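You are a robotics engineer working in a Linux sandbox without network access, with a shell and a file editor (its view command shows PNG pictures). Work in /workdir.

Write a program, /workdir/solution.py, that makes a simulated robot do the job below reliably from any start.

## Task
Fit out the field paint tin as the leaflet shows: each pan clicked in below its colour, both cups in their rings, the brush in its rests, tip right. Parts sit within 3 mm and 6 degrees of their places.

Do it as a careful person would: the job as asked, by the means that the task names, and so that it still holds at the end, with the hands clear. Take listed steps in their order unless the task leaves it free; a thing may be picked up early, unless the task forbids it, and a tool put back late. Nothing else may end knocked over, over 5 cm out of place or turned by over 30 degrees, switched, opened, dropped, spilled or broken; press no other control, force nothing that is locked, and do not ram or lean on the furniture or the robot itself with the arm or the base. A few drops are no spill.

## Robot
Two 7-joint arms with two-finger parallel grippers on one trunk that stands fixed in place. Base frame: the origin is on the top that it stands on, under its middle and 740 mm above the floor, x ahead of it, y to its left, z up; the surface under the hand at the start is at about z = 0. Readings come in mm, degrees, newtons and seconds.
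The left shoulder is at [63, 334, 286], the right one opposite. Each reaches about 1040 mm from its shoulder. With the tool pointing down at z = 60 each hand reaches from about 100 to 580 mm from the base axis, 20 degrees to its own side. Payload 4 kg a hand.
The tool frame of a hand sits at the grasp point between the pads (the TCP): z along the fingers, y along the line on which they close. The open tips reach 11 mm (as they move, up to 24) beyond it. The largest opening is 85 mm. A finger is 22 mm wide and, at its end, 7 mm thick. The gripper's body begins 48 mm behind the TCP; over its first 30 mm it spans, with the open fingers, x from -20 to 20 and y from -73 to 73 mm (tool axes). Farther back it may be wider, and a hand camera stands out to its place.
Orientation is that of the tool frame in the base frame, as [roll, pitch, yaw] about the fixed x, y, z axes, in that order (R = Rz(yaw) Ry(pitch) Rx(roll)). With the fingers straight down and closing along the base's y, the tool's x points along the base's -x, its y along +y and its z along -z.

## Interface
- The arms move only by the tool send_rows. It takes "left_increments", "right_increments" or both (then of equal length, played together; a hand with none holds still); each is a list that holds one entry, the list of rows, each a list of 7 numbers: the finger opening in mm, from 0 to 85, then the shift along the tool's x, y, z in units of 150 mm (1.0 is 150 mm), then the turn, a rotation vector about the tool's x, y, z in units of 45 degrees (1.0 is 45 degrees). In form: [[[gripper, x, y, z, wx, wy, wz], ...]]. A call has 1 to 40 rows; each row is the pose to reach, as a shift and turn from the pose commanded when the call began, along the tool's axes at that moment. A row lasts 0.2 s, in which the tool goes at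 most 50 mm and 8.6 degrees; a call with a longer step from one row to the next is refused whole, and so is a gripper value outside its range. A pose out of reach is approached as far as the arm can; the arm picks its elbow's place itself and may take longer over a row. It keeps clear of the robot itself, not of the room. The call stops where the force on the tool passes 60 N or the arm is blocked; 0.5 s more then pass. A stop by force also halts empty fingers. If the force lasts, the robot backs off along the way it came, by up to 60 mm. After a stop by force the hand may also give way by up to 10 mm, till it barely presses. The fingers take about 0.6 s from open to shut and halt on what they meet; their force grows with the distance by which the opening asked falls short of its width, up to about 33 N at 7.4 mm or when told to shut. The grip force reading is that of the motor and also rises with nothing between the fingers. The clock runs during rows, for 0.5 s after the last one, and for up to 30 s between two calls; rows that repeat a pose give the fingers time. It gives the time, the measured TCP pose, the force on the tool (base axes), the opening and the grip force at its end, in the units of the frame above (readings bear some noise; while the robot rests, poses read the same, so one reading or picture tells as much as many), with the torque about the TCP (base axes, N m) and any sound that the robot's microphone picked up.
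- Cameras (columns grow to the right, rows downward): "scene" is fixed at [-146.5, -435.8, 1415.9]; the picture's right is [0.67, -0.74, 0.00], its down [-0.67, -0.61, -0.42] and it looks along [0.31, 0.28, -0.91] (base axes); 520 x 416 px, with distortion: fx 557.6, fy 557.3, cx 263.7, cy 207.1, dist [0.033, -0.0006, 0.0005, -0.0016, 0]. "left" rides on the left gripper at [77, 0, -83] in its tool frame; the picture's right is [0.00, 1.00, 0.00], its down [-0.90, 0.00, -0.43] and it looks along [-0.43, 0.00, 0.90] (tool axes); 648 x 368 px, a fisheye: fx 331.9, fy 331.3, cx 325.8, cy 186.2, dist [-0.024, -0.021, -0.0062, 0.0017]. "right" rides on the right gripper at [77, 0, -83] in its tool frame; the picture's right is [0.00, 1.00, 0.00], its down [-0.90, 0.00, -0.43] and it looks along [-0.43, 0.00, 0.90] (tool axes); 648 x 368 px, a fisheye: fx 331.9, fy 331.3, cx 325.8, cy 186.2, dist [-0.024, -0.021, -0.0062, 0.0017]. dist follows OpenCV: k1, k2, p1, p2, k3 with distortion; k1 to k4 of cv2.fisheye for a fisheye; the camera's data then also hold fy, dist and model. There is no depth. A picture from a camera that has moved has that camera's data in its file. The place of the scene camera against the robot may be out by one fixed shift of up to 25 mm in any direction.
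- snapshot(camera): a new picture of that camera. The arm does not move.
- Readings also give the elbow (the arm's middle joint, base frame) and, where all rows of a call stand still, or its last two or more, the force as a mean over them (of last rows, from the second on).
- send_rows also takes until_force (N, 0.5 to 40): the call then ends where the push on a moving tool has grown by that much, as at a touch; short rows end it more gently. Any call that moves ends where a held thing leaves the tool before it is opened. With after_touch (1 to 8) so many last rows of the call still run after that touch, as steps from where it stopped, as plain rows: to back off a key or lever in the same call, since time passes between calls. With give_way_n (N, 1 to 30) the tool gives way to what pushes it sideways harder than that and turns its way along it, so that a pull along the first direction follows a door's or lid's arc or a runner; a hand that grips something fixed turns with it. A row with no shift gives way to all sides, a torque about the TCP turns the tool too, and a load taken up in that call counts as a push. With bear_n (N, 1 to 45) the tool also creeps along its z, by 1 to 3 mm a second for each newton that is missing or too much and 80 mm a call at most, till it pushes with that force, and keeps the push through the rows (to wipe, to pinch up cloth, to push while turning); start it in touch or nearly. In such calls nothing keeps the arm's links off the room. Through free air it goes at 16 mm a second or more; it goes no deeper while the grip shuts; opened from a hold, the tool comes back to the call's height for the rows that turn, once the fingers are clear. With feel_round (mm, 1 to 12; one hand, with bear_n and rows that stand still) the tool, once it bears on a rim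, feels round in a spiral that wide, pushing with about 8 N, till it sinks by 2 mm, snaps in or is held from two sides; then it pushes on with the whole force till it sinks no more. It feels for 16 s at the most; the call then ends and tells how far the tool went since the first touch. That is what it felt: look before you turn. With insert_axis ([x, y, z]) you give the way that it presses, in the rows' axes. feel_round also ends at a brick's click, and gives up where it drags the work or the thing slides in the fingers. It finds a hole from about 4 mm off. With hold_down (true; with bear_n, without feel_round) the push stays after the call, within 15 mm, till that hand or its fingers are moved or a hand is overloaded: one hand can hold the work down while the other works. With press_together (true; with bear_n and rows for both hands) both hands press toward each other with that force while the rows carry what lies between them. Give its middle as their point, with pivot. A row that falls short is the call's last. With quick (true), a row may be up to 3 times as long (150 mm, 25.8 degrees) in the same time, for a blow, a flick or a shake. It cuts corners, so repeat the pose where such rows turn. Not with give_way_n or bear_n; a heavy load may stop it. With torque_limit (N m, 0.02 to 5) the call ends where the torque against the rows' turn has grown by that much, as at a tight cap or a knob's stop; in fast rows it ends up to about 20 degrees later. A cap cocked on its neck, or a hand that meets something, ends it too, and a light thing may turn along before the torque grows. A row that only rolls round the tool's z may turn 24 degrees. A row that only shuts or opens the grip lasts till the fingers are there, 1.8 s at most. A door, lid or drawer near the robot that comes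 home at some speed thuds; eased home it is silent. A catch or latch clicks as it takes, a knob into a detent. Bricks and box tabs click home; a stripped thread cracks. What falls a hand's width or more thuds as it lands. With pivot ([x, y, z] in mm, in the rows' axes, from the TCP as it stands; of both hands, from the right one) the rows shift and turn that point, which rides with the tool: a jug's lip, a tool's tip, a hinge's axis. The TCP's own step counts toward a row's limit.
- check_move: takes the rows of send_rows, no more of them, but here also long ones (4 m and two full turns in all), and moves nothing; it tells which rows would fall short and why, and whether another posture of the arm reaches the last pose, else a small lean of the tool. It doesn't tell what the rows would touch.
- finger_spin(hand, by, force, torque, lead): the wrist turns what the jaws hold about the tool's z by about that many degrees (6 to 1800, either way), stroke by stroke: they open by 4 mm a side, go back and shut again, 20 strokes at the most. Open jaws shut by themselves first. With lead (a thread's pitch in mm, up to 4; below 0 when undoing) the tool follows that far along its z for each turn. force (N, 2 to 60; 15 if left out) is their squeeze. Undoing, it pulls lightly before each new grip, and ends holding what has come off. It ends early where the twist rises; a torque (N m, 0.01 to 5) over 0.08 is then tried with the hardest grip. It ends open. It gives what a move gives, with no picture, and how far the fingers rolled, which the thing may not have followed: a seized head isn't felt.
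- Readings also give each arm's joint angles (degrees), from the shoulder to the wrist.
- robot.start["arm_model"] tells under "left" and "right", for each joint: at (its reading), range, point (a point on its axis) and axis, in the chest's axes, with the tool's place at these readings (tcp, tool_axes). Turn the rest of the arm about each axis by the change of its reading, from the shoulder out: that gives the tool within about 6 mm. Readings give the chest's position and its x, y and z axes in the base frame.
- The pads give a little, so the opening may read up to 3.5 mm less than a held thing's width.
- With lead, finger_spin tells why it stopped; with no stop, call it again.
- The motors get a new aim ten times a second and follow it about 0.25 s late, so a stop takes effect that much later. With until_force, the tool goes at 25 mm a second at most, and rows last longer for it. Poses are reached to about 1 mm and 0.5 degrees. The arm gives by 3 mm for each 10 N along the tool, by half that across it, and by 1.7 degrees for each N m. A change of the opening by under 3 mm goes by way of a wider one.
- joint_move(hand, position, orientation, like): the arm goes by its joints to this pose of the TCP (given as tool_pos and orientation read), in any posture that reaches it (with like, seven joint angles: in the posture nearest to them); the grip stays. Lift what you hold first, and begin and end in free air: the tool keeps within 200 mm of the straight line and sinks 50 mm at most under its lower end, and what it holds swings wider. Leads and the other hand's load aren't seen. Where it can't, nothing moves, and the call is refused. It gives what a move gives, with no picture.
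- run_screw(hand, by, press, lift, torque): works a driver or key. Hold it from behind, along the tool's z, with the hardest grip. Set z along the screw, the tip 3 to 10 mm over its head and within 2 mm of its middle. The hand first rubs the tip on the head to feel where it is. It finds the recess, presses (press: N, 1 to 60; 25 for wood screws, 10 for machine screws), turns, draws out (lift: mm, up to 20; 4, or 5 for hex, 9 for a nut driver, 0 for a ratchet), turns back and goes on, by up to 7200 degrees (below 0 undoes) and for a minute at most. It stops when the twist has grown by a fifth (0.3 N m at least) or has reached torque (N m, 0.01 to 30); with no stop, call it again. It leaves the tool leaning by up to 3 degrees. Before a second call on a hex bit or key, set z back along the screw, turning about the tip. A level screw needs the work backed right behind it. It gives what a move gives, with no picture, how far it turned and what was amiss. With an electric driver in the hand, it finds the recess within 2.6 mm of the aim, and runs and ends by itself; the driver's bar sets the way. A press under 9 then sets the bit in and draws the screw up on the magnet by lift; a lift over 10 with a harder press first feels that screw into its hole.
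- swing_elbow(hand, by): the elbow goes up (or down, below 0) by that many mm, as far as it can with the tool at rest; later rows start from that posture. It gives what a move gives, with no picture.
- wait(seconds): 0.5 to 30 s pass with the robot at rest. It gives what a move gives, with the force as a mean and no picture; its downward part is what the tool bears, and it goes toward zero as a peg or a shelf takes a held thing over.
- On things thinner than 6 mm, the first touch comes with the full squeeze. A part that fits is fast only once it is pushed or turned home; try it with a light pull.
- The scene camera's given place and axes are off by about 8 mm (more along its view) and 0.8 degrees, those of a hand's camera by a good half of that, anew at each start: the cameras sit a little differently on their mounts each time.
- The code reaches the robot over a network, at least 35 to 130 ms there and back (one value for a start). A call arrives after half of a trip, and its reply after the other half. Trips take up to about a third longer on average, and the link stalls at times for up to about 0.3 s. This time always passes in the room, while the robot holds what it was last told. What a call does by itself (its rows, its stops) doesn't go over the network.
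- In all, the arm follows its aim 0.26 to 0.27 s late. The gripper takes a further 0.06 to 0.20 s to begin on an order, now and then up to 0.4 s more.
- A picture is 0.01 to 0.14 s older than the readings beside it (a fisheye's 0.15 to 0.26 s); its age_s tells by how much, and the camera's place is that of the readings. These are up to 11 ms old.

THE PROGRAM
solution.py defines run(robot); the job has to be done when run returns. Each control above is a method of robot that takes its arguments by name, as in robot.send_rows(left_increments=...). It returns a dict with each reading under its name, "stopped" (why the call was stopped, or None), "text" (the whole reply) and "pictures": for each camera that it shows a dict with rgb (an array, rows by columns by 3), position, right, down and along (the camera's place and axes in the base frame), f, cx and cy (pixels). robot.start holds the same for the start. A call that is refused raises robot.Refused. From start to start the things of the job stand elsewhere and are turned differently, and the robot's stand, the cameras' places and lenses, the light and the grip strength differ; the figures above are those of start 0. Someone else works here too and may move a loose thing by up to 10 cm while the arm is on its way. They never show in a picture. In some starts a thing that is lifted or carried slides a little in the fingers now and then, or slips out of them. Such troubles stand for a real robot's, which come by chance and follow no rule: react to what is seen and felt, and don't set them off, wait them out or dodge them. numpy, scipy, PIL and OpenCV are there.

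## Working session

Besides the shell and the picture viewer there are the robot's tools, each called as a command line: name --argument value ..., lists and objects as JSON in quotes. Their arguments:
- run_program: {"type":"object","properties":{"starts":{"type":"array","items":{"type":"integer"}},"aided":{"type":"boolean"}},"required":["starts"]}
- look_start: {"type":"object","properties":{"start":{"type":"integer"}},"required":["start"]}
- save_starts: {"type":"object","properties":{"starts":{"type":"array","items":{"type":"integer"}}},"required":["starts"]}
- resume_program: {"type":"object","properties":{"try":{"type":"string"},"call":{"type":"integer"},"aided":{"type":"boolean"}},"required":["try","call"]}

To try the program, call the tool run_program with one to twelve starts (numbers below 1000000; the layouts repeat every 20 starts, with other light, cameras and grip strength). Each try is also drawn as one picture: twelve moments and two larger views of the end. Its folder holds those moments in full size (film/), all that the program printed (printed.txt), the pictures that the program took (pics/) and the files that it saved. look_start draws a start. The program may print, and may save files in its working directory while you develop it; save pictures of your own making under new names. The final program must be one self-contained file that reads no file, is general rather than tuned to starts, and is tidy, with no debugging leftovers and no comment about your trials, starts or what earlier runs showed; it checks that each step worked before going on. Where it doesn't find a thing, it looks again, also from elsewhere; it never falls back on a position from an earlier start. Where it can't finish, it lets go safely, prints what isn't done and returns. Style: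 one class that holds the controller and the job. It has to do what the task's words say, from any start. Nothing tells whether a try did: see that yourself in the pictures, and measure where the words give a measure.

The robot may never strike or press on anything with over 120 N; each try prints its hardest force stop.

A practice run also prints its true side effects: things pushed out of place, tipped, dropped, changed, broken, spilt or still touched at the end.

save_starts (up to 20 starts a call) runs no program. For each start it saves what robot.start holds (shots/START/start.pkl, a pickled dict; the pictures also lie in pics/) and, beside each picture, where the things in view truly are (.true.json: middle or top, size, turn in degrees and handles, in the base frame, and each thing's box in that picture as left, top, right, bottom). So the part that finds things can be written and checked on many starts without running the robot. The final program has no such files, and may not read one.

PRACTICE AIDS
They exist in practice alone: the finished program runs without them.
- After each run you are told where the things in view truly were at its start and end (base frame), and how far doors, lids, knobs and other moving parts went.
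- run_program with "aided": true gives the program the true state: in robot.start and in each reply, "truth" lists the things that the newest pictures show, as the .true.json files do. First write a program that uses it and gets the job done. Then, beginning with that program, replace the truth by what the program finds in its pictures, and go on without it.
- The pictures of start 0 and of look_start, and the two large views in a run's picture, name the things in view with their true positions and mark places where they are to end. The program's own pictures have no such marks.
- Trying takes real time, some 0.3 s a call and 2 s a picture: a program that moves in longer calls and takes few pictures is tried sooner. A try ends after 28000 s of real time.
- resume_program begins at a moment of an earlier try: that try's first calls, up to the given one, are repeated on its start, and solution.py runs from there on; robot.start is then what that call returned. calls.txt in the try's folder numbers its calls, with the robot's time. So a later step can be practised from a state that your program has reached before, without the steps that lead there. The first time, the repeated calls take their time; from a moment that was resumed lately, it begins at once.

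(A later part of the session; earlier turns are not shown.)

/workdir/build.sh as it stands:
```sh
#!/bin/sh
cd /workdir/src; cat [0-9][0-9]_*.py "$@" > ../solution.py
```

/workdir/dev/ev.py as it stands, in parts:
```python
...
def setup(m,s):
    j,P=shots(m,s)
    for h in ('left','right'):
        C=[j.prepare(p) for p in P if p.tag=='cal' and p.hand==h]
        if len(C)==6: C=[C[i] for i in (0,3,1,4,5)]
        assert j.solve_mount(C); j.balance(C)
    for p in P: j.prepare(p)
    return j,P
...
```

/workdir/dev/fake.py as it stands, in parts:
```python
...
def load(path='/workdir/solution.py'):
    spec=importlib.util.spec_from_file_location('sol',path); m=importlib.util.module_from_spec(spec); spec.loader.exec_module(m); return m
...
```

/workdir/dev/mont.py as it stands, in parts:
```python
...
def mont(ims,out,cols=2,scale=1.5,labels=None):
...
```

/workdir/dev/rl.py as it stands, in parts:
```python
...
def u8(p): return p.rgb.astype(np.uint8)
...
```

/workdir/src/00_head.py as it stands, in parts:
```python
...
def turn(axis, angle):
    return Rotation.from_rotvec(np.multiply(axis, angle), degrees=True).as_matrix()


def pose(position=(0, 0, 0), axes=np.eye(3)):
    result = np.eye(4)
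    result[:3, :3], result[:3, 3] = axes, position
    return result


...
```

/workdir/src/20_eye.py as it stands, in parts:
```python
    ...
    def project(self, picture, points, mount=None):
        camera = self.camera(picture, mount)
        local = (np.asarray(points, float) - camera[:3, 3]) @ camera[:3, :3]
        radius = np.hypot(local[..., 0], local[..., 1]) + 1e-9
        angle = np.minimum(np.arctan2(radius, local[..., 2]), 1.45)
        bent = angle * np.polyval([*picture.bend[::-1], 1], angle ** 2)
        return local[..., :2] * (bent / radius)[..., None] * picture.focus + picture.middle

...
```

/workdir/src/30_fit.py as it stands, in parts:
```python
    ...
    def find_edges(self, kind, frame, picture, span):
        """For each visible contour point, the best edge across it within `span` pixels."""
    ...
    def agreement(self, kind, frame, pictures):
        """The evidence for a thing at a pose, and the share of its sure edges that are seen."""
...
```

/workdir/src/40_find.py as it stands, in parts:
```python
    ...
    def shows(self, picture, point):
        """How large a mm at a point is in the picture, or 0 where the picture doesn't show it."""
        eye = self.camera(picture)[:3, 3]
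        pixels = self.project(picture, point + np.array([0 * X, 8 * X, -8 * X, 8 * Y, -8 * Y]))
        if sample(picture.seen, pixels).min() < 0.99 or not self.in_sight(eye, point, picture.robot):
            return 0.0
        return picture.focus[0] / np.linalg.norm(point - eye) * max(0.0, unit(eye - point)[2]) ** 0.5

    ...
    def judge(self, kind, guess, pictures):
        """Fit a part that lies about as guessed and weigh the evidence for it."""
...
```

```bash
cd /workdir; cat src/30_fit.py src/40_find.py
```

```text
    # ------------------------------------------------------------------ fitting outlines

    def prepare(self, picture):
        """Add the whiteness, in which all edges are sought, and the pixels that show the room."""
        picture.whiteness = cv2.GaussianBlur(
            np.log((picture.rgb / self.white[picture.hand]).min(2) + 60), (0, 0), 0.7)
        hidden = np.ones(picture.whiteness.shape, np.uint8)
        cv2.circle(hidden, tuple(picture.middle.astype(int).tolist()), 322, 0, -1)
        hidden[[0, -1]] = hidden[:, [0, -1]] = 1
        half, tip = picture.opening / 2, tip_reach(picture.opening)
        pad = [(x, half + y, tip - z) for x in (-11, 11) for y, z in ((0, 0), (7.5, 0), (0, 38), (18, 32))]
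        link = [(x, half + y, tip - z) for x in (-14, 14) for y, z in ((6, 40), (38, 42))] \
            + [(x, y, -55) for x in (-18, 18) for y in (12, 75)]
        for points in (pad, link):
            for side in (-1, 1):
                pixels = self.project(picture, apply(picture.tool, np.multiply(points, (1, side, 1))))
                cv2.fillConvexPoly(hidden, cv2.convexHull(pixels.astype(np.int32)), 1)
        picture.seen = 1 - cv2.dilate(hidden, np.ones((3, 3), np.uint8)).astype(np.float32)
        picture.slopes = None
        return picture

    def contours(self, kind, poses, eye):
        """Edge points of a thing at several poses, each with its step, whiter side and weight.

        `sure` marks the edges whose whiter side is known: painted ones and those of lit faces.
        """
        axes, origins = poses[:, :3, :3], poses[:, None, :3, 3]
        eyes, ups = (eye - origins) @ axes, axes[:, None, 2]
        model = np.tile(self.models[kind], (len(poses), 1, 1))
        points, steps, whiter, normals = np.split(model[..., :12], 4, axis=2)
        sure = (model[..., 12] > 0) | ((normals * ups).sum(2) > 0.5)
        weights = np.clip(6 * (unit(eyes - points) * normals).sum(2), 0, 1) * np.where(sure, 1, 0.3)
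        rows = [(points, steps, whiter, weights, sure)]

        def add(points, steps, whiter, weight, known):
            points, steps, whiter = np.broadcast_arrays(points, steps, whiter)
            rows.append((points, steps, whiter, np.full(points.shape[:2], weight),
                         np.full(points.shape[:2], known)))

        if kind == "cup":
            across = unit(np.cross(Z, eyes))
            for side in (across, -across):
                add(side * HALF[kind][0] + np.arange(-12, 13, 6)[:, None] * Z, 6 * Z, -side, 0.3, False)
        if kind == "brush":
            across = unit(np.cross(X, eyes))
            facing, along = np.cross(across, X), np.r_[-68:33:6, 56, 61, 66, 71][:, None]
            for side in (across, -across):
                add(along * X + side * np.interp(along, *BRUSH_RADII), 6 * X, side, 1.0, True)
            offsets = np.array([-2.2, -1.1, 0, 1.1, 2.2])[:, None]
            for at, way in zip(FERRULE, (X, -X)):
                radius = np.interp(at, *BRUSH_RADII)
                add(at * X + across * offsets + facing * np.sqrt(radius ** 2 - offsets ** 2),
                    3 * across, way, 1.0, True)
            outward = unit(np.cross(across, eyes + 72 * X))
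            outward = outward * -np.sign(outward[..., :1])
            add(-72 * X + across * offsets / 2 + 4.5 * outward, 2 * across, outward, 1.0, True)
        points, steps, whiter, weights, sure = (np.concatenate(column, 1) for column in zip(*rows))
        back = axes.transpose(0, 2, 1)
        return points @ back + origins, steps @ back, whiter @ back, weights, sure

    def expected_edges(self, kind, poses, picture):
        """The contours in a picture: points, pixels, normals to the whiter side, weights, `sure`."""
        points, steps, whiter, weights, sure = self.contours(kind, poses, self.camera(picture)[:3, 3])
        pixels, ahead, aside = self.project(picture, [points, points + 0.1 * steps, points + 0.3 * whiter])
        normals = (ahead - pixels)[..., ::-1] * (10, -10)
        weights = weights * np.linalg.norm(normals, axis=2) / 10
        normals = unit(normals) * np.sign((normals * (aside - pixels)).sum(2))[..., None]
        return points, pixels, normals, weights, sure

    def find_edges(self, kind, frame, picture, span):
        """For each visible contour point, the best edge across it within `span` pixels."""
        columns = [column[0] for column in self.expected_edges(kind, frame[None], picture)]
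        keep = (columns[3] > 0.02) & (sample(picture.seen, columns[1])[:] > 0.99)
        points, pixels, normals, weights, sure = (column[keep] for column in columns)
        if not keep.any():
            return None
        offsets = np.arange(-span - 1, span + 1.01, 0.5)
        profile = sample(picture.whiteness, pixels[:, None] + offsets[:, None] * normals[:, None])
        slope, offsets = profile[:, 2:] - profile[:, :-2], offsets[1:-1]
        slope = np.where(sure[:, None], slope, np.abs(slope))
        peaks = (slope[:, 1:-1] >= slope[:, :-2]) & (slope[:, 1:-1] > slope[:, 2:])
        merit = np.tanh(slope[:, 1:-1] / 0.15) * peaks * (1 - 0.5 * (offsets[1:-1] / span) ** 2)
        best = merit.argmax(1) + 1
        before, peak, after = (slope[np.arange(len(best)), best + k] for k in (-1, 0, 1))
        offset = offsets[best] + np.clip(0.25 * (after - before) / (2 * peak - before - after + 1e-6), -0.5, 0.5)
        strength = np.clip((peak - 0.01) / 0.04, 0, 1) * (merit.max(1) > 0)
        return Record(picture=picture, points=points, found=pixels + offset[:, None] * normals, offset=offset,
                      normals=normals, weights=weights, sure=sure, strength=strength)

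    def fit(self, kind, guess, pictures, spread, spans=(5, 3, 2, 2), mount_spread=None):
        """Move a pose till its contours lie on the pictures' edges.

        `spread` is the covariance of the guess. With `mount_spread` the camera's mount is fitted too.
        """
        stiffness = np.zeros((13, 13))
        stiffness[:6, :6] = np.linalg.inv(spread)
        stiffness[6:, 6:] = np.diag(np.append(np.full(6, 1e-4) if mount_spread is None else mount_spread, 0.2) ** -2)
        change, probes = np.zeros(13), 0.1 * np.vstack([np.zeros(6), np.eye(6)])
        if mount_spread is not None:
            change[6:12] = self.mount[pictures[0].hand]
        for span in spans:
            frame = nudged(guess, change[:6])[0]
            frames = nudged(frame, probes) @ np.linalg.inv(frame)
            matrix, pull = stiffness.copy(), stiffness @ change
            for edges in filter(None, (self.find_edges(kind, frame, picture, span) for picture in pictures)):
                picture = edges.picture
                pixels = self.project(picture, [apply(moved, edges.points) for moved in frames])
                slopes = np.zeros((13, len(edges.points)))
                slopes[:6] = 10 * ((pixels[1:] - pixels[0]) * edges.normals).sum(2)
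                if mount_spread is not None:
                    remounted = [self.project(picture, edges.points, change[6:12] + probe) for probe in probes[1:]]
                    slopes[6:12] = 10 * ((remounted - pixels[0]) * edges.normals).sum(2)
                slopes[12] = edges.sure
                errors = change[12] * edges.sure - edges.offset
                trust = edges.weights * edges.strength * np.where(edges.sure, 1, 0.3) / (1 + (3 * errors / span) ** 2)
                matrix += (slopes * trust) @ slopes.T
                pull += (slopes * trust) @ errors
            change -= np.linalg.solve(matrix, pull)
            if mount_spread is not None:
                self.mount[pictures[0].hand] = change[6:12].copy()
        return nudged(guess, change[:6])[0]

    def agreement(self, kind, frame, pictures):
        """The evidence for a thing at a pose, and the share of its sure edges that are seen."""
        evidence = found = expected = 0.0
        for edges in filter(None, (self.find_edges(kind, frame, picture, 2.5) for picture in pictures)):
            match = edges.strength / (1 + (edges.offset / 1.3) ** 4)
            evidence += edges.weights @ (match - 0.4)
            found += edges.weights @ (match * edges.sure)
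            expected += edges.weights @ edges.sure
        return evidence, found / (expected + 1)

    def top_view(self, picture, image, frame, area, height):
        """An image redrawn on a level plane of a frame, a pixel a mm: rows along x, columns along y."""
        x, y = np.mgrid[area[0]:area[1], area[2]:area[3]]
        return sample(image, self.project(picture, apply(frame, np.stack([x, y, 0 * x + height], -1))))

    # ------------------------------------------------------------------ finding the tin

    def find_chart(self, picture):
        """The tin's pose from the row of swatches in its lid, or None."""
        area = (100, 700, -500, 400)
        view = self.top_view(picture, picture.whiteness, np.eye(4), area, CHART[2])
        x, y = np.mgrid[-70:71, -130:131]
        best = (0, None)
        for yaw in range(-24, 25, 2):
            u, v = (np.stack([x, y], -1) @ turn(Z, yaw)[:2, :2]).transpose(2, 0, 1)
            row = (np.abs(u) < SWATCH[0] / 2) & (np.abs(v) < 4.5 * PITCH)
            swatch = row & (np.abs((v + PITCH / 2) % PITCH - PITCH / 2) < SWATCH[1] / 2)
            paper = (np.abs(u) < SWATCH[0] / 2 + 3) & (np.abs(v) < 4.5 * PITCH) & ~swatch
            pattern = np.float32(paper / paper.sum() - swatch / swatch.sum())
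            response = cv2.filter2D(view, -1, pattern)
            at = np.unravel_index(response.argmax(), response.shape)
            if response.max() > best[0]:
                best = response.max(), pose((area[0] + at[0], area[2] + at[1], CHART[2]), turn(Z, yaw)) @ pose(-CHART)
        tin = self.fit("tin", best[1], [picture], np.diag([10, 10, 8, 1, 1, 3]) ** 2, (8, 5, 3, 2))
        evidence, share = self.agreement("tin", tin, [picture])
        return tin if share > 0.85 and evidence > 25 else None

    def solve_mount(self, pictures):
        """Fit a camera's mount and the tin's pose to views of the chart; True if they all agree.

        The first view has to show the whole chart; each further one is turned a little more.
        """
        hand = pictures[0].hand
        self.mount[hand] = np.zeros(6)
        tin = self.find_chart(pictures[0])
        if tin is None:
            return False
        tin = self.levelled(tin @ pose(CHART), CHART[2]) @ pose(-CHART)
        for count in range(1, len(pictures) + 1):
            tin = self.fit("tin", self.levelled(tin, 0), pictures[:count], np.diag([20, 20, 1, 0.1, 0.1, 3]) ** 2,
                           (20, 20, 12, 6, 3, 2, 2), mount_spread=np.repeat([4, 0.6], 3))
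        self.tin = self.levelled(tin, tin[2, 3])
        return all(self.agreement("tin", tin, [picture])[1] > 0.85 for picture in pictures)

    @staticmethod
    def levelled(frame, height):
        return pose((*frame[:2, 3], height), turn(Z, heading(frame[:3, 0])))

    # ------------------------------------------------------------------ finding parts

    def floor(self, points):
        """The height of the fixtures under points."""
        local, ranges = apply(np.linalg.inv(self.tin), points)[..., None, :], np.array(FIXTURES)
        over = ((local[..., :2] >= ranges[:, 0:4:2]) & (local[..., :2] <= ranges[:, 1:4:2])).all(-1)
        return (over * ranges[:, 5]).max(-1) + self.tin[2, 3]

    def shows(self, picture, point):
        """How large a mm at a point is in the picture, or 0 where the picture doesn't show it."""
        eye = self.camera(picture)[:3, 3]
        pixels = self.project(picture, point + np.array([0 * X, 8 * X, -8 * X, 8 * Y, -8 * Y]))
        if sample(picture.seen, pixels).min() < 0.99 or not self.in_sight(eye, point, picture.robot):
            return 0.0
        return picture.focus[0] / np.linalg.norm(point - eye) * max(0.0, unit(eye - point)[2]) ** 0.5

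    def spots(self, picture, in_tin=False):
        """Points where something small is darker or whiter than its ground, the plainest first."""
        area, height = (-230, 218, -500, 500), 22
        view = self.top_view(picture, picture.whiteness, self.tin, area, height)
        seen = self.top_view(picture, picture.seen, self.tin, area, height) > 0.99
        wide, narrow = np.ones((47, 47), np.uint8), np.ones((6, 6), np.uint8)
        dark, white = (cv2.morphologyEx(cv2.morphologyEx(view, hat, wide), cv2.MORPH_OPEN, narrow)
                       for hat in (cv2.MORPH_BLACKHAT, cv2.MORPH_TOPHAT))
        rough = cv2.blur(np.minimum(cv2.morphologyEx(view, cv2.MORPH_GRADIENT, np.ones((3, 3))), 0.2), (29, 29))
        contrast = cv2.GaussianBlur(np.maximum(dark, white) * seen, (0, 0), 4)
        peaks = (contrast >= cv2.dilate(contrast, np.ones((21, 21)))) & (contrast > 0.1) & (rough > 0.03)
        found = []
        for row, column in np.argwhere(peaks):
            x, y = area[0] + row, area[2] + column
            point = apply(self.tin, (x, y, height))
            within = -68 < x < 184 and abs(y) < 135 or abs(x) < 28 and abs(y) < 192
            size = self.shows(picture, point)
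            if within == in_tin and size > 0.7:
                found.append(Record(picture=picture, point=point, rank=size * min(contrast[row, column], 0.3)))
        return sorted(found, key=lambda spot: -spot.rank)

    @staticmethod
    def edge_maps(picture):
        """For 16 ways to the whiter side, then for either side: is an edge near? Padded all round."""
        if picture.slopes is None:
            down, right = np.gradient(picture.whiteness)
            slopes = [right * np.cos(angle) + down * np.sin(angle) for angle in np.arange(16) * np.pi / 8]
            steepest = np.hypot(right, down)
            maps = [cv2.blur(cv2.dilate(np.float32(np.clip((slope - 0.012) / 0.04, 0, 1) * (slope > 0.85 * steepest)),
                                        np.ones((3, 3))), (4, 4)) for slope in slopes]
            maps += [np.maximum(maps[k], maps[k - 8]) for k in range(8)]
            picture.slopes = np.pad(np.int8(100 * (np.array(maps) - 0.4) * picture.seen), ((0, 0), (200, 200), (200, 200)))
        return picture.slopes

    def rough_scores(self, kind, poses, shifts, picture):
        """The evidence in a picture for each pose under each level shift."""
        maps = self.edge_maps(picture)
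        _, pixels, normals, weights, sure = self.expected_edges(kind, poses, picture)
        ways = np.round(np.arctan2(normals[..., 1], normals[..., 0]) * 8 / np.pi).astype(int) % 16
        strides = np.array([1, maps.shape[2]])
        index = np.where(sure, ways, 16 + ways % 8) * maps[0].size \
            + np.clip(np.round(pixels), -100, np.array(picture.seen.shape[::-1]) + 99).astype(int) @ strides \
            + 200 * strides.sum()
        ahead, behind = (self.project(picture, poses[:, None, :3, 3] + way * np.array([X, Y])) for way in (5, -5))
        moves = np.clip(np.round(shifts @ (ahead - behind) / 10), -99, 99).astype(int) @ strides
        return np.array([maps.take(move[:, None] + row[weight > 0.02]) @ weight[weight > 0.02]
                         for move, row, weight in zip(moves, index, weights)]) / 100

    def face_colours(self, frame, picture):
        """For each face of a pan, the paint's first: its area in the picture and its colours."""
        eye, faces = self.camera(picture)[:3, 3], []
        for axis, sign in ((2, 1), (2, -1), (0, 1), (0, -1), (1, 1), (1, -1)):
            half = HALF["pan"] * (np.arange(3) != axis)
            middle = (HALF["pan"] - half) * sign
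            pixels = self.project(picture, apply(frame, middle + np.unique(box_points(0.65 * half, 5), axis=0)))
            sight, seen = eye - apply(frame, middle), sample(picture.seen, pixels) > 0.99
            area = 4 * half[half > 0].prod() * max(0, sign * frame[:3, axis] @ unit(sight)) \
                * picture.focus[0] ** 2 / (sight @ sight) * seen.mean()
            faces.append((area, sample(picture.rgb, pixels)[seen] / self.white[picture.hand]))
        return faces

    def colour_evidence(self, frame, pictures):
        """Paint has to be coloured and the rest of a pan white."""
        evidence = 0.0
        for picture in pictures:
            for k, (area, colours) in enumerate(self.face_colours(frame, picture)):
                if area > 0:
                    coloured = np.clip((np.ptp(colours, axis=1) / (colours.max(1) + 10) - 0.17) / 0.12, 0, 1).mean()
                    evidence += min(area, 1500) / 150 * (1.5 * coloured - 1 if k == 0 else -0.5 * coloured)
        return evidence

    def judge(self, kind, guess, pictures):
        """Fit a part that lies about as guessed and weigh the evidence for it."""
        flat = np.abs(guess[2, :3]).max() > np.cos(np.radians(3))
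        spread = (6, 6, 0.4, 0.5, 0.5, 10) if flat else (6, 6, 4, 10, 10, 10)
        frame = self.fit(kind, guess, pictures, np.diag(spread) ** 2)
        evidence, share = self.agreement(kind, frame, pictures)
        if kind == "pan":
            evidence += self.colour_evidence(frame, pictures)
            gap = self.box_clearance(spheres_at(apply(frame, box_points(HALF[kind], 3))), self.boxes(parts=[]))
            evidence -= 0.1 * abs(evidence) * np.clip(abs(gap) - 2, 0, 3)
        return Record(kind=kind, pose=frame, evidence=evidence * (1 if flat else 0.85), share=share,
                      pictures=list(pictures))

    def search(self, kind, spot, pictures, radius=12):
        """The likeliest pose of a part of this kind on a spot's line of sight."""
        pixel = self.project(spot.picture, spot.point)
        around = spot.point + box_points(np.array([26, 26, 0]), 3.5)
        levels = np.unique(self.floor(around).round(1))
        levels = levels[levels < 45]
        if not len(levels):
            return None
        radius = 4 if kind == "brush" else radius
        shifts = np.mgrid[-radius:radius + 1:2, -radius:radius + 1:2].reshape(2, -1).T
        guesses = []
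        for leaning in (False, True)[:len(levels)]:
            heights = levels if not leaning else levels[:-1]
            if kind == "brush":
                heights = np.unique(np.append(heights, BRUSH_REST + self.tin[2, 3]))
            poses = np.concatenate([shifted(self.stances[kind, leaning], level * Z) for level in heights[:4]])
            poses[:, :2, 3] += self.at_height(spot.picture, pixel, poses[:, 2, 3])[:, :2]
            scores = sum(self.rough_scores(kind, poses, shifts, picture) for picture in pictures)
            ups = []
            for k in np.argsort(-scores.max(1)):
                up = np.append(poses[k, 2, :3], poses[k, 2, 3] / 20)
                ahead = poses[k, :3, 0 if kind == "brush" else 2]
                if all(np.abs(up - other).max() > 0.1 or ahead @ way < 0 for other, way in ups):
                    ups.append((up, ahead))
                    guesses.append(shifted(poses[k], np.append(shifts[scores[k].argmax()], 0)))
                    if len(ups) == 6:
                        break
        return max((self.judge(kind, guess, pictures) for guess in guesses), key=lambda part: part.evidence)

    def covers(self, part, spot):
        """Whether a spot's line of sight passes through a part or close by."""
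        eye = self.camera(spot.picture)[:3, 3]
        line = spot.point + np.arange(-60, 60, 3.0)[:, None] * unit(eye - spot.point)
        return self.box_clearance(spheres_at(line), (np.linalg.inv([part.pose]), HALF[part.kind][None])) < 7

    def detect(self, pictures, kinds=tuple(HALF), known=(), in_tin=False):
        """The parts that these pictures show, other than the known ones."""
        found = []
        spots = [spot for picture in pictures for spot in self.spots(picture, in_tin)]
        tried = []
        for spot in sorted(spots, key=lambda spot: -spot.rank):
            if any(self.covers(part, spot) for part in [*known, *found]) \
                    or sum(np.linalg.norm(spot.point - point) < 12 for point in tried) > 1:
                continue
            tried.append(spot.point)
            views = sorted(pictures, key=lambda picture: -self.shows(picture, spot.point))[:3]
            views = [picture for picture in views if self.shows(picture, spot.point) > 0.6]
            best = []
            for kind in kinds:
                part = self.search(kind, spot, views)
                if DEBUG and part: print("DBG  ", spot.point.round(), round(spot.rank, 2), kind, len(views), part.pose[:3, 3].round(), part.pose[2, :3].round(1), round(part.evidence, 1), round(part.share, 2))
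                if part and part.share > 0.7 and part.evidence > 5 \
                        and all(self.overlap(part, other) < 3 for other in [*known, *found]):
                    best.append(part)
                    if part.share > 0.85 and part.evidence > 20:
                        break
            if best:
                found.append(max(best, key=lambda part: part.evidence))
        return found

    def overlap(self, part, other):
        points = spheres_at(apply(part.pose, box_points(0.8 * HALF[part.kind], 4)))
        return -self.box_clearance(points, (np.linalg.inv([other.pose]), HALF[other.kind][None]))

    def balance(self, pictures):
        """Take a camera's white from the inside of the tin and of its lid."""
        points = apply(self.tin, np.vstack([box_points(np.array([15, 110, 0]), 5) + middle
                                            for middle in ((-28, 0, TIN_FLOOR), (155, 0, CHART[2]))]))
        colours = []
        for picture in pictures:
            pixels = self.project(picture, points)
            colours.append(sample(picture.rgb, pixels)[sample(picture.seen, pixels) > 0.99])
        colours = np.vstack(colours)
        colours = colours[(colours.max(1) < 248) & (colours.min(1) > 90)]
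        if len(colours) > 20:
            white = np.median(colours / colours.max(1, keepdims=True), 0)
            self.white[pictures[0].hand] = np.float32(white / white.mean())
```

```bash
cd /workdir; cat src/rec.py src/exp2.py dev/fake.py dev/rl.py dev/ev.py dev/t_det.py
```

```text
class Recorder:
    def __init__(self, robot):
        import pickle
        self._robot, self.Refused, self.start = robot, robot.Refused, robot.start
        self._file = open('log.pkl', 'wb')
        self._save('start', {}, robot.start)

    def _save(self, name, args, reply):
        import pickle
        if isinstance(reply, dict) and reply.get('pictures'):
            reply = dict(reply, pictures={k: dict(v, rgb=cv2.imencode('.png', v['rgb'])[1]) for k, v in reply['pictures'].items()})
        pickle.dump((name, args, reply), self._file); self._file.flush()

    def note(self, *what):
        self._save('note', what, None)

    def __getattr__(self, name):
        def call(**args):
            try:
                reply = getattr(self._robot, name)(**args)
            except self.Refused as e:
                self._save(name, args, 'REFUSED ' + str(e)); raise
            self._save(name, args, reply)
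            return reply
        return call


def run(robot):
    robot = Recorder(robot)
    j = PaintTinJob(robot)
    T = robot.start['truth']
    j.tin = pose([t for t in T if t['name'] == 'field paint tin'][0]['centre'][:2] + [0])
    def look(tag, h, *a, **k):
        robot.note(tag, h)
        p = j.look(h, *a, **k)
        print(tag, h, p is not None, j.state['time_s'], j.aim[h][:3, 3].round(), j.angles(h).round())
    for h in ('right', 'left'):
        print(h, j.travel(h, j.home(h)), j.angles(h))
    for h in ('right', 'left'):
        s = 1 if h == 'left' else -1
        chart = apply(j.tin, CHART)
        for yaw, lean, d in ((0, 25, 250), (-60, 45, 190), (0, 50, 170), (0, 0, 170), (90, 0, 160), (90, 45, 170)):
            yaw = -s * yaw
            look('cal', h, chart, d, pointing_down(yaw, lean) @ SIGHT, yaw)
        for x, y in ((-120, 90), (-125, 270), (-30, 330), (100, 270)):
            look('survey', h, apply(j.tin, (x, s * y, 15)), 240)
        for t in T:
            c = np.array(t['centre'])
            if 'pan' in t['name'] and (c[1] - j.tin[1, 3]) * s > 0 and (t['tilt'] or c[2] < 20):
                for az in (0, 120, 240):
                    look('close ' + t['name'], h, c, 150, turn(Z, az) @ turn(Y, 30) @ -Z)
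        if s < 0:
            look('brush', h, apply(j.tin, (44, -225, 30)), 160)
        j.travel(h, j.home(h))
"""Kinematic stand-in for the robot: moves exactly, no physics, blank pictures."""
import pickle,numpy as np,sys,importlib.util
from scipy.spatial.transform import Rotation as R
def load(path='/workdir/solution.py'):
    spec=importlib.util.spec_from_file_location('sol',path); m=importlib.util.module_from_spec(spec); spec.loader.exec_module(m); return m
class Refused(Exception): pass
class Fake:
    Refused=Refused
    def __init__(s,m,layout):
        s.m=m; s.start=pickle.load(open(f'/workdir/shots/{layout}/start.pkl','rb'))
        s.start['truth']=[t for t in pickle.load(open('/workdir/dev/layouts.pkl','rb'))[layout].values()]
        s.st=dict(s.start); s.j=m.PaintTinJob(s); s.calls=0
    def put(s,h,T,q):
        s.st=dict(s.st); s.st[h+'_tool_pos']=T[:3,3].tolist(); s.st[h+'_orientation']=R.from_matrix(T[:3,:3]).as_euler('xyz',degrees=True).tolist(); s.st[h+'_joint angles']=list(q); s.st['text']=''; s.j.state=s.st; s.calls+=1
        return s.st
    def joint_move(s,hand,position,orientation,like):
        T=s.m.pose(position,R.from_euler('xyz',orientation,degrees=True).as_matrix())
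        dt=np.abs(np.array(like)-s.st[hand+'_joint angles']).max()/21+1
        r=s.put(hand,T,like); r['time_s']+=dt; return r
    def send_rows(s,**k):
        h='left' if 'left_increments' in k else 'right'; rows=k[h+'_increments'][0]; r=np.array(rows[-1])
        T=s.j.measured(h)@s.m.pose(r[1:4]*150,R.from_rotvec(r[4:]*45,degrees=True).as_matrix())
        q=s.j.solve_posture(h,T,s.st[h+'_joint angles'][2]*s.j.arms[h].signs[2])
        o=s.put(h,T,q); o[h+'_opening']=r[0]; o['time_s']+=.2*len(rows)+.6; return o
    def check_move(s,**k): return {'text':'every row is in reach'}
    def snapshot(s,camera): return {'pictures':{camera:s.start['pictures'][camera]},'truth':[]}
if __name__=='__main__':
    import os; os.chdir('/tmp'); m=load()
    for l in sys.argv[1:]:
        print('=====',l); m.run(Fake(m,int(l)))
import pickle,cv2,numpy as np,glob,sys
sys.path.insert(0,'/workdir/dev')
from fake import load,Refused
from mont import mont
np.set_printoptions(precision=2,suppress=True,linewidth=170)
def read(run):
    if isinstance(run,int): run=sorted(glob.glob(f'/workdir/runs/*_start{run}'))[-1]
    out=[];f=open(run+'/log.pkl','rb')
    while True:
        try: n,a,r=pickle.load(f)
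        except EOFError: break
        if isinstance(r,dict) and r.get('pictures'):
            for v in r['pictures'].values(): v['rgb']=cv2.imdecode(v['rgb'],1)
        out.append((n,a,r))
    return out
class Stub:
    Refused=Refused
    def __init__(s,start): s.start=start
def shots(m,run):
    """job and list of picture records with .tag and .truth"""
    L=read(run); j=m.PaintTinJob(Stub(L[0][2])); P=[]; tag='start'
    for h in ('left','right'):
        p=j.picture(h,L[0][2]['pictures'][h]); p.tag='start'; p.truth=L[0][2].get('truth'); p.call=0; P.append(p)
    k=0
    for n,a,r in L[1:]:
        if n=='note': tag=a[0]; continue
        k+=1
        if not isinstance(r,dict): continue
        if 'left_tool_pos' in r: j.state=r
        if n=='snapshot' and a['camera']!='scene':
            p=j.picture(a['camera'],r['pictures'][a['camera']]); p.tag=tag; p.truth=r.get('truth'); p.call=k; P.append(p)
    return j,P
def u8(p): return p.rgb.astype(np.uint8)
if __name__=='__main__':
    m=load(); ims=[];lab=[]
    for s in sys.argv[4:]:
        j,P=shots(m,int(s))
        for i,p in enumerate(P):
            if sys.argv[1] in p.tag: ims.append(u8(p)); lab.append(f'{s} {i} {p.hand} {p.tag}')
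    mont(ims,'/workdir/view/a.png',int(sys.argv[2]),float(sys.argv[3]),lab)
from rl import *
def truth_parts(T):
    return [t for t in T if any(k in t['name'] for k in ('paint pan','cup','brush'))]
def compare(m,p,T):
    ts=[t for t in truth_parts(T) if p.kind in t['name'].replace('paint','')]
    if not ts: return None,'FALSE'
    t=min(ts,key=lambda t:np.linalg.norm(t['centre']-p.pose[:3,3])); d=p.pose[:3,3]-t['centre']
    tilt=np.degrees(np.arccos(np.clip(p.pose[2,2],-1,1)))
    bad=np.abs(d).max()>2 or (p.kind!='brush' and abs(tilt-t['tilt'])>6)
    return t,'%s %s d=%s tilt %d/%d head(x %d y %d z %d)/%d'%('BAD' if bad else 'ok ',t['name'],d.round(1),tilt,t['tilt'],*[m.heading(p.pose[:3,k]) for k in range(3)],t['yaw'])
def setup(m,s):
    j,P=shots(m,s)
    for h in ('left','right'):
        C=[j.prepare(p) for p in P if p.tag=='cal' and p.hand==h]
        if len(C)==6: C=[C[i] for i in (0,3,1,4,5)]
        assert j.solve_mount(C); j.balance(C)
    for p in P: j.prepare(p)
    return j,P
def draw(j,p,parts):
    im=cv2.resize(u8(p),None,fx=2,fy=2,interpolation=cv2.INTER_CUBIC)
    for q in parts:
        _,px,_,w,_=j.expected_edges(q.kind,q.pose[None],p)
        for u in px[0][w[0]>.02]: cv2.circle(im,tuple((u*2+.5).round().astype(int).tolist()),1,(255,0,255),-1)
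    return im
from ev import *
import time
m=load(); m.DEBUG=len(sys.argv)==2
for s in map(int,sys.argv[1:]):
    j,P=setup(m,s); T=P[0].truth+[t for p in P for t in p.truth]
    t0=time.time(); F=j.detect([p for p in P if p.tag=='survey'])
    print('==',s,j.white,len(F),round(time.time()-t0,1))
    for p in F: print('  ',p.kind,p.pose[:3,3].round(),len(p.pictures),round(p.evidence,1),round(p.share,2),compare(m,p,T)[1])
```

View /workdir/start0/pics/000_scene.png

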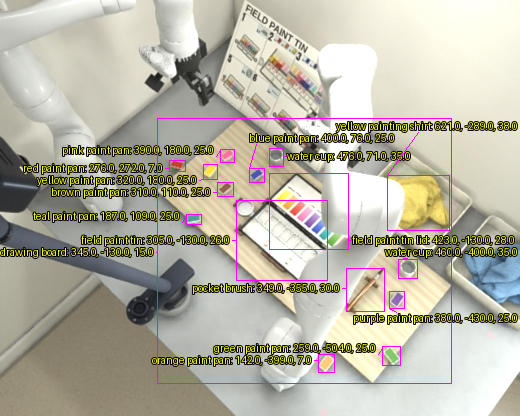

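```bash
cd /workdir; ls runs/007_start107 runs/007_start107/* | head -60; ls shots shots/7 shots/7/pics; cat src/exp1.py | head -120
```

```text
runs/007_start107/calls.txt
runs/007_start107/film.png
runs/007_start107/log.pkl
runs/007_start107/printed.txt
runs/007_start107/solution.py

runs/007_start107:
calls.txt
film
film.png
log.pkl
pics
printed.txt
solution.py

runs/007_start107/film:
00_0s.png
01_21s.png
02_36s.png
03_50s.png
04_60s.png
05_72s.png
06_88s.png
07_103s.png
08_118s.png
09_133s.png
10_149s.png
11_160s.png

runs/007_start107/pics:
000_left.json
000_left.png
000_right.json
000_right.png
000_scene.json
000_scene.png
007_right.json
007_right.png
011_right.json
011_right.png
014_right.json
014_right.png
018_right.json
018_right.png
022_right.json
022_right.png
027_right.json
027_right.png
031_right.json
031_right.png
035_right.json
035_right.png
038_right.json
038_right.png
042_right.json
042_right.png
045_right.json
045_right.png
049_right.json
049_right.png
shots:
0
1
10
11
12
13
14
15
16
17
18
19
2
3
4
5
6
7
8
9

shots/7:
pics
start.pkl

shots/7/pics:
000_left.json
000_left.png
000_left.true.json
000_right.json
000_right.png
000_right.true.json
000_scene.json
000_scene.png
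000_scene.true.json

def run(robot):
    import pickle, time
    j = PaintTinJob(robot)
    tr = {t['name']: t for t in robot.start['truth']}
    j.tin = pose(tr['field paint tin']['centre'][:2] + [0])
    def log(*a):
        s = j.state; h = a[0]
        print(*a, 't', s['time_s'], s[h+'_tool_pos'], 'F', s[h+'_force'], 'T', s[h+'_wrist_torque'], 'op', s[h+'_opening'], s['stopped'] and s['stopped'][:70], [l for l in s['text'].split('\n') if not l.startswith(('left', 'right', 'chest', 'time', 'stopped'))])
    def snap(h, name):
        r = robot.snapshot(camera=h); d = dict(r['pictures'][h]); d['truth'] = r['truth']; d['tool'] = j.measured(h); d['opening'] = j.state[h+'_opening']
        pickle.dump(d, open(f'v_{name}.pkl', 'wb')); return r['truth']
    for h in ('right', 'left'):
        print(h, j.travel(h, j.home(h)), j.angles(h))
    names = 'yellow orange red pink purple blue teal green brown'.split()
    offs = {'yellow': (0, 0), 'pink': (0, 0), 'purple': (0, 1), 'blue': (1, 0), 'green': (0, 2), 'brown': (2, 0), 'teal': (1.2, 1.2)}
    for i, n in enumerate(names):
        if n not in offs: continue
        t = tr[n + ' paint pan']; c = np.array(t['centre']); h = 'left' if c[1] > j.tin[1, 3] else 'right'
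        sg = 1 if h == 'left' else -1
        yaw = min((t['yaw'], t['yaw'] + 180, t['yaw'] - 180), key=lambda a: abs(a + sg * 60))
        G = pose(c + (7 - 6 + 23) * Z, pointing_down(yaw))
        j.set_fingers(h, 52)
        if not j.travel(h, shifted(G, 45 * Z)): print('no way', n); continue
        snap(h, n + '_pre')
        j.slide(h, G); j.set_fingers(h, 0); log(h, n, 'grip')
        j.slide(h, shifted(G, 40 * Z))
        P = j.tin @ pose((BAY_X + offs[n][0], (4 - i) * PITCH + offs[n][1], TIN_FLOOR + 8 + 23), pointing_down(-90 * sg))
        j.travel(h, shifted(P, 35 * Z)); j.slide(h, shifted(P, 9 * Z), rest=1); snap(h, n + '_over'); log(h, n, 'over')
        for k in range(14):
            j.slide(h, shifted(P, (7.5 - k * 1.3) * Z), rest=2); log(h, n, round(7.5 - k * 1.3, 1))
            if j.state[h + '_force'][2] > 18: break
        j.slide(h, pose(j.measured(h)[:3, 3], P[:3, :3]))
        j.set_fingers(h, 44); j.slide(h, shifted(P, 45 * Z))
        print([x for x in snap(h, n + '_after') if x['name'] in (n + ' paint pan', 'field paint tin')])
        j.travel(h, j.home(h))
```

```bash
cd /workdir; ./build.sh; (python3 dev/t_det.py 102 113 119 > /tmp/a.txt 2>&1 &) ; python3 dev/t_det.py 114 108 > /tmp/b.txt 2>&1; sleep 90; cat /tmp/a.txt /tmp/b.txt
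```

```text
== 102 {'left': array([1.07, 1.  , 0.93], dtype=float32), 'right': array([1.06, 1.  , 0.94], dtype=float32)} 12 89.3
   pan [340. 230.  25.] 2 38.9 0.88 ok  pink paint pan d=[ 0.4  0.4 -0.1] tilt 0/0 head(x 82 y 172 z -135)/-98
   pan [ 184. -339.   25.] 2 33.3 0.76 ok  orange paint pan d=[ 0.9 -0.2  0. ] tilt 0/0 head(x 65 y 155 z -97)/66
   pan [100. 136.   7.] 3 14.0 0.84 ok  teal paint pan d=[ 0.9 -0.3 -0.2] tilt 179/180 head(x 0 y -90 z 111)/180
   pan [201. 205.  25.] 3 56.9 0.86 ok  yellow paint pan d=[0.7 0.3 0. ] tilt 0/0 head(x 88 y 178 z -165)/88
   pan [ 331. -380.   25.] 2 39.0 0.86 ok  purple paint pan d=[ 0.9  0.1 -0.1] tilt 0/0 head(x 93 y -176 z 162)/-86
   brush [ 299. -305.   30.] 1 16.6 0.81 ok  pocket brush d=[-0.5 -0.  -0. ] tilt 0/90 head(x 0 y 90 z 0)/-90
   pan [357. 124.  25.] 2 37.9 0.92 ok  blue paint pan d=[0.7 0.6 0. ] tilt 0/0 head(x 39 y 129 z 111)/-140
   pan [ 261. -380.   25.] 3 46.5 0.86 ok  green paint pan d=[ 0.9  0.  -0.1] tilt 0/0 head(x 98 y -171 z -144)/-82
   pan [149. 259.  25.] 3 49.3 0.8 ok  red paint pan d=[0.5 0.1 0.3] tilt 0/0 head(x 35 y 125 z -58)/35
   pan [261. 160.  25.] 3 51.3 0.9 ok  brown paint pan d=[0.6 0.5 0. ] tilt 0/0 head(x 87 y 177 z 59)/-93
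   cup [ 411. -350.   35.] 1 20.4 0.94 ok  water cup d=[ 0.8 -0.1  0.1] tilt 0/0 head(x 0 y 89 z 163)/-90
   cup [417.  98.  35.] 2 27.1 0.95 ok  water cup d=[ 0.6  0.7 -0. ] tilt 0/0 head(x 0 y 90 z 142)/-111
== 113 {'left': array([1.03, 1.01, 0.96], dtype=float32), 'right': array([1.03, 1.01, 0.96], dtype=float32)} 9 89.7
   pan [390. 179.  25.] 2 27.5 0.75 ok  pink paint pan d=[ 0.3 -1.1 -0. ] tilt 0/0 head(x 81 y 171 z -134)/-98
   pan [ 380. -430.   25.] 2 40.9 0.89 ok  purple paint pan d=[-0.4 -0.2 -0. ] tilt 0/0 head(x 94 y -175 z 179)/-86
   brush [ 347. -356.   30.] 3 47.3 0.85 ok  pocket brush d=[-1.8 -0.5 -0. ] tilt 0/90 head(x 0 y 90 z 0)/-90
   pan [157.  70.   7.] 2 21.6 0.72 ok  teal paint pan d=[-0.6 -1.1 -0.2] tilt 0/0 head(x 21 y 111 z 63)/22
   pan [ 226. -491.   25.] 3 46.9 0.86 ok  green paint pan d=[-0.2 -0.2  0. ] tilt 0/0 head(x 48 y 138 z 76)/-131
   cup [ 460. -400.   35.] 2 34.3 0.94 ok  water cup d=[-0.4 -0.2 -0. ] tilt 0/0 head(x 0 y 90 z -165)/-90
   pan [ 154. -469.    7.] 3 23.3 0.93 ok  orange paint pan d=[ 0.2 -0.6 -0.2] tilt 179/180 head(x 6 y -83 z 66)/6
   pan [397.  62.  25.] 3 30.9 0.72 ok  blue paint pan d=[-0.6 -1.1  0.1] tilt 0/0 head(x 107 y -162 z 131)/-72
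   cup [461.  68.  35.] 1 20.1 0.95 ok  water cup d=[-0.5 -1.4  0.1] tilt 0/0 head(x 0 y 90 z 123)/-117
== 119 {'left': array([1.04, 1.01, 0.96], dtype=float32), 'right': array([1.04, 1.  , 0.95], dtype=float32)} 12 102.0
   pan [ 330. -379.   25.] 2 44.5 0.93 ok  purple paint pan d=[ 0.4  0.5 -0. ] tilt 0/0 head(x 94 y -175 z 176)/-86
   pan [216. 267.  25.] 3 44.8 0.76 ok  red paint pan d=[0.4 0.5 0.2] tilt 0/0 head(x 130 y -139 z 8)/131
   brush [ 297. -305.   30.] 1 17.0 0.81 ok  pocket brush d=[-1.6  0.   0.1] tilt 0/90 head(x 0 y 90 z 0)/-90
   pan [330. 161.  25.] 2 32.1 0.81 ok  blue paint pan d=[-0.   0.7  0.2] tilt 0/0 head(x 89 y 179 z 86)/-90
   pan [340. 231.  25.] 2 35.3 0.83 ok  pink paint pan d=[0.2 0.5 0.2] tilt 0/0 head(x 82 y 172 z -108)/-98
   pan [ 260. -380.   25.] 3 51.2 0.88 ok  green paint pan d=[0.3 0.4 0.1] tilt 0/0 head(x 97 y -172 z 1)/-82
   pan [270. 231.  25.] 2 33.0 0.74 ok  yellow paint pan d=[0.3 0.6 0.2] tilt 0/0 head(x 97 y -172 z -30)/-83
   cup [ 410. -349.   35.] 1 21.2 0.94 ok  water cup d=[0.2 0.5 0.2] tilt 0/0 head(x 0 y 89 z -158)/-90
   pan [ 97. 127.   7.] 1 18.1 0.82 ok  teal paint pan d=[-0.   0.7  0.1] tilt 0/0 head(x 134 y -135 z 73)/-45
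   pan [ 179. -496.    9.] 1 7.8 0.92 BAD orange paint pan d=[1.8 1.9 1.8] tilt 171/180 head(x -101 y 168 z 68)/78
   cup [363. 109.  35.] 2 32.4 0.92 ok  water cup d=[-0.2  0.7  0.1] tilt 0/0 head(x 0 y 89 z 119)/50
   pan [260. 161.  25.] 3 39.8 0.75 ok  brown paint pan d=[0.  0.9 0.1] tilt 0/0 head(x 86 y 176 z 68)/-93
== 114 {'left': array([1.  , 1.01, 0.99], dtype=float32), 'right': array([1.03, 1.01, 0.96], dtype=float32)} 12 105.6
   brush [ 297. -405.   30.] 2 24.8 0.76 BAD pocket brush d=[-2.1  0.  -0.1] tilt 0/90 head(x 0 y 90 z -4)/-90
   pan [ 330. -480.   25.] 3 54.3 0.89 ok  purple paint pan d=[-0.1  0.5 -0.1] tilt 0/0 head(x 94 y -175 z 175)/-86
   pan [ 208. -472.   25.] 2 40.4 0.86 ok  green paint pan d=[-0.1  0.2 -0.2] tilt 0/0 head(x 86 y 176 z 169)/86
   pan [119.  74.  16.] 3 22.5 0.75 ok  red paint pan d=[-1.1  0.1 -1. ] tilt 50/49 head(x -91 y -1 z 178)/-91
   pan [329.  60.  25.] 2 41.9 0.92 ok  blue paint pan d=[-0.7 -0.3 -0.2] tilt 0/0 head(x 89 y 179 z 116)/-90
   cup [ 410. -449.   35.] 3 39.6 0.93 ok  water cup d=[-0.4  0.6 -0.1] tilt 0/0 head(x 0 y 90 z 176)/-90
   pan [340. 130.  25.] 1 21.8 0.9 ok  pink paint pan d=[-0.4 -0.4 -0.1] tilt 0/0 head(x 81 y 171 z -82)/-98
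   pan [269. 130.  25.] 2 39.2 0.87 ok  yellow paint pan d=[-0.6 -0.3 -0.2] tilt 0/0 head(x 96 y -173 z -23)/-83
   pan [ 149. -535.   25.] 2 40.9 0.88 ok  orange paint pan d=[ 0.3 -0.  -0.3] tilt 0/0 head(x 134 y -135 z 93)/134
   pan [113. -28.  11.] 3 17.9 0.86 ok  teal paint pan d=[-0.3  0.4 -0.2] tilt 89/90 head(x -135 y -88 z -178)/159
   pan [259.  60.  25.] 2 40.7 0.94 ok  brown paint pan d=[-0.7 -0.1 -0.2] tilt 0/0 head(x 86 y 176 z 49)/-93
   cup [447.  23.  36.] 1 16.4 0.96 ok  water cup d=[-1.3  0.   0.9] tilt 0/0 head(x -89 y 0 z -96)/-92
== 108 {'left': array([1.05, 1.  , 0.96], dtype=float32), 'right': array([0.96, 1.01, 1.03], dtype=float32)} 8 106.9
   pan [ 187. -293.   24.] 3 39.1 0.71 ok  orange paint pan d=[-0.3  0.5 -0.6] tilt 0/0 head(x 125 y -144 z -66)/-55
   pan [380. 211.  25.] 2 30.1 0.78 ok  blue paint pan d=[ 0.1  0.5 -0.1] tilt 0/0 head(x 90 y -179 z -6)/-90
   pan [ 380. -329.   25.] 2 36.3 0.8 ok  purple paint pan d=[ 0.2  1.  -0.2] tilt 0/0 head(x 94 y -175 z -171)/-86
   pan [389. 281.  25.] 2 29.7 0.72 ok  pink paint pan d=[-1.   0.8 -0.1] tilt 0/0 head(x 82 y 172 z -103)/-98
   brush [ 347. -255.   31.] 2 30.1 0.79 BAD pocket brush d=[-2.   0.3  1. ] tilt 0/90 head(x 0 y 90 z 1)/-90
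   cup [ 460. -299.   35.] 2 29.7 0.86 ok  water cup d=[-0.1  1.4 -0.1] tilt 0/0 head(x 0 y 90 z -175)/-90
   cup [427. 151.  35.] 2 25.1 0.82 ok  water cup d=[ 1.   1.  -0.3] tilt 0/0 head(x 0 y 90 z 106)/-23
   pan [176. 371.  11.] 2 12.8 0.88 BAD red paint pan d=[-2.  -1.4 -0.1] tilt 89/90 head(x 160 y -116 z 153)/-179
```

```bash
cd /workdir; cat > dev/t_share.py <<'E'
from ev import *
m=load()
def tpose(t):
    return m.pose(t['centre'],m.turn(m.Z,t['yaw']))
ims=[];lab=[]
for s in map(int,sys.argv[1:]):
    j,P=setup(m,s); S=[p for p in P if p.tag=='survey']
    T={t['name']:t for p in P for t in p.truth}
    for n,t in T.items():
        if 'paint pan' in n and t['tilt']==0:
            V=[p for p in S if j.shows(p,np.array(t['centre']))>.6]
            q=j.judge('pan',tpose(t),V)
            print(s,n,len(V),round(q.evidence,1),round(q.share,2),[(round(j.shows(p,q.pose[:3,3]),1),round(j.agreement('pan',q.pose,[p])[1],2)) for p in V])
            if q.share<.75:
                p=max(V,key=lambda p:j.shows(p,q.pose[:3,3])); u,v=j.project(p,q.pose[:3,3]).astype(int)
                k=5
                im=cv2.resize(cv2.getRectSubPix(u8(p),(81,81),(int(u),int(v))),None,fx=k,fy=k,interpolation=cv2.INTER_CUBIC)
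                e=j.find_edges('pan',q.pose,p,2.5); match=e.strength/(1+(e.offset/1.3)**4)
                for f,o,nn,mt,su in zip(e.found,e.offset,e.normals,match,e.sure):
                    if su:
                        c=((f-o*nn-(u-40,v-40)+.5)*k-.5).round().astype(int); cv2.circle(im,tuple(c.tolist()),2,(0,255,0) if mt>.6 else (255,0,0),-1)
                ims.append(im); lab.append(f'{s} {n}')
mont(ims,'/workdir/view/a.png',4,1,lab)
E
python3 dev/t_share.py 108 113
```

```text
108 yellow paint pan 2 28.0 0.66 [(np.float64(1.4), np.float64(0.72)), (np.float64(1.3), np.float64(0.57))]
108 orange paint pan 3 38.4 0.7 [(np.float64(1.4), np.float64(0.9)), (np.float64(1.2), np.float64(0.69)), (np.float64(0.9), np.float64(0.34))]
108 pink paint pan 2 29.4 0.72 [(np.float64(1.2), np.float64(0.47)), (np.float64(1.4), np.float64(0.9))]
108 purple paint pan 2 36.1 0.8 [(np.float64(1.3), np.float64(0.68)), (np.float64(1.4), np.float64(0.89))]
108 blue paint pan 1 24.4 0.94 [(np.float64(1.4), np.float64(0.94))]
108 teal paint pan 3 31.0 0.64 [(np.float64(1.5), np.float64(0.81)), (np.float64(1.3), np.float64(0.62)), (np.float64(0.9), np.float64(0.32))]
108 green paint pan 3 38.8 0.67 [(np.float64(1.4), np.float64(0.55)), (np.float64(1.4), np.float64(0.83)), (np.float64(1.1), np.float64(0.57))]
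108 brown paint pan 2 26.1 0.65 [(np.float64(1.3), np.float64(0.56)), (np.float64(1.3), np.float64(0.73))]
113 yellow paint pan 2 26.7 0.65 [(np.float64(1.4), np.float64(0.76)), (np.float64(1.3), np.float64(0.52))]
113 red paint pan 3 38.0 0.67 [(np.float64(1.4), np.float64(0.72)), (np.float64(1.4), np.float64(0.73)), (np.float64(1.0), np.float64(0.45))]
113 pink paint pan 2 28.2 0.76 [(0.0, np.float64(0.68)), (np.float64(1.4), np.float64(0.79))]
113 purple paint pan 2 41.0 0.89 [(np.float64(1.2), np.float64(0.85)), (np.float64(1.4), np.float64(0.9))]
113 blue paint pan 2 27.1 0.73 [(np.float64(1.0), np.float64(0.6)), (np.float64(1.3), np.float64(0.81))]
113 teal paint pan 3 29.2 0.67 [(np.float64(0.7), np.float64(0.5)), (np.float64(1.2), np.float64(0.62)), (np.float64(1.3), np.float64(0.76))]
113 green paint pan 2 41.0 0.9 [(np.float64(1.2), np.float64(0.88)), (np.float64(1.4), np.float64(0.9))]
113 brown paint pan 3 30.8 0.67 [(np.float64(0.6), np.float64(0.5)), (np.float64(1.2), np.float64(0.64)), (np.float64(1.3), np.float64(0.76))]
```

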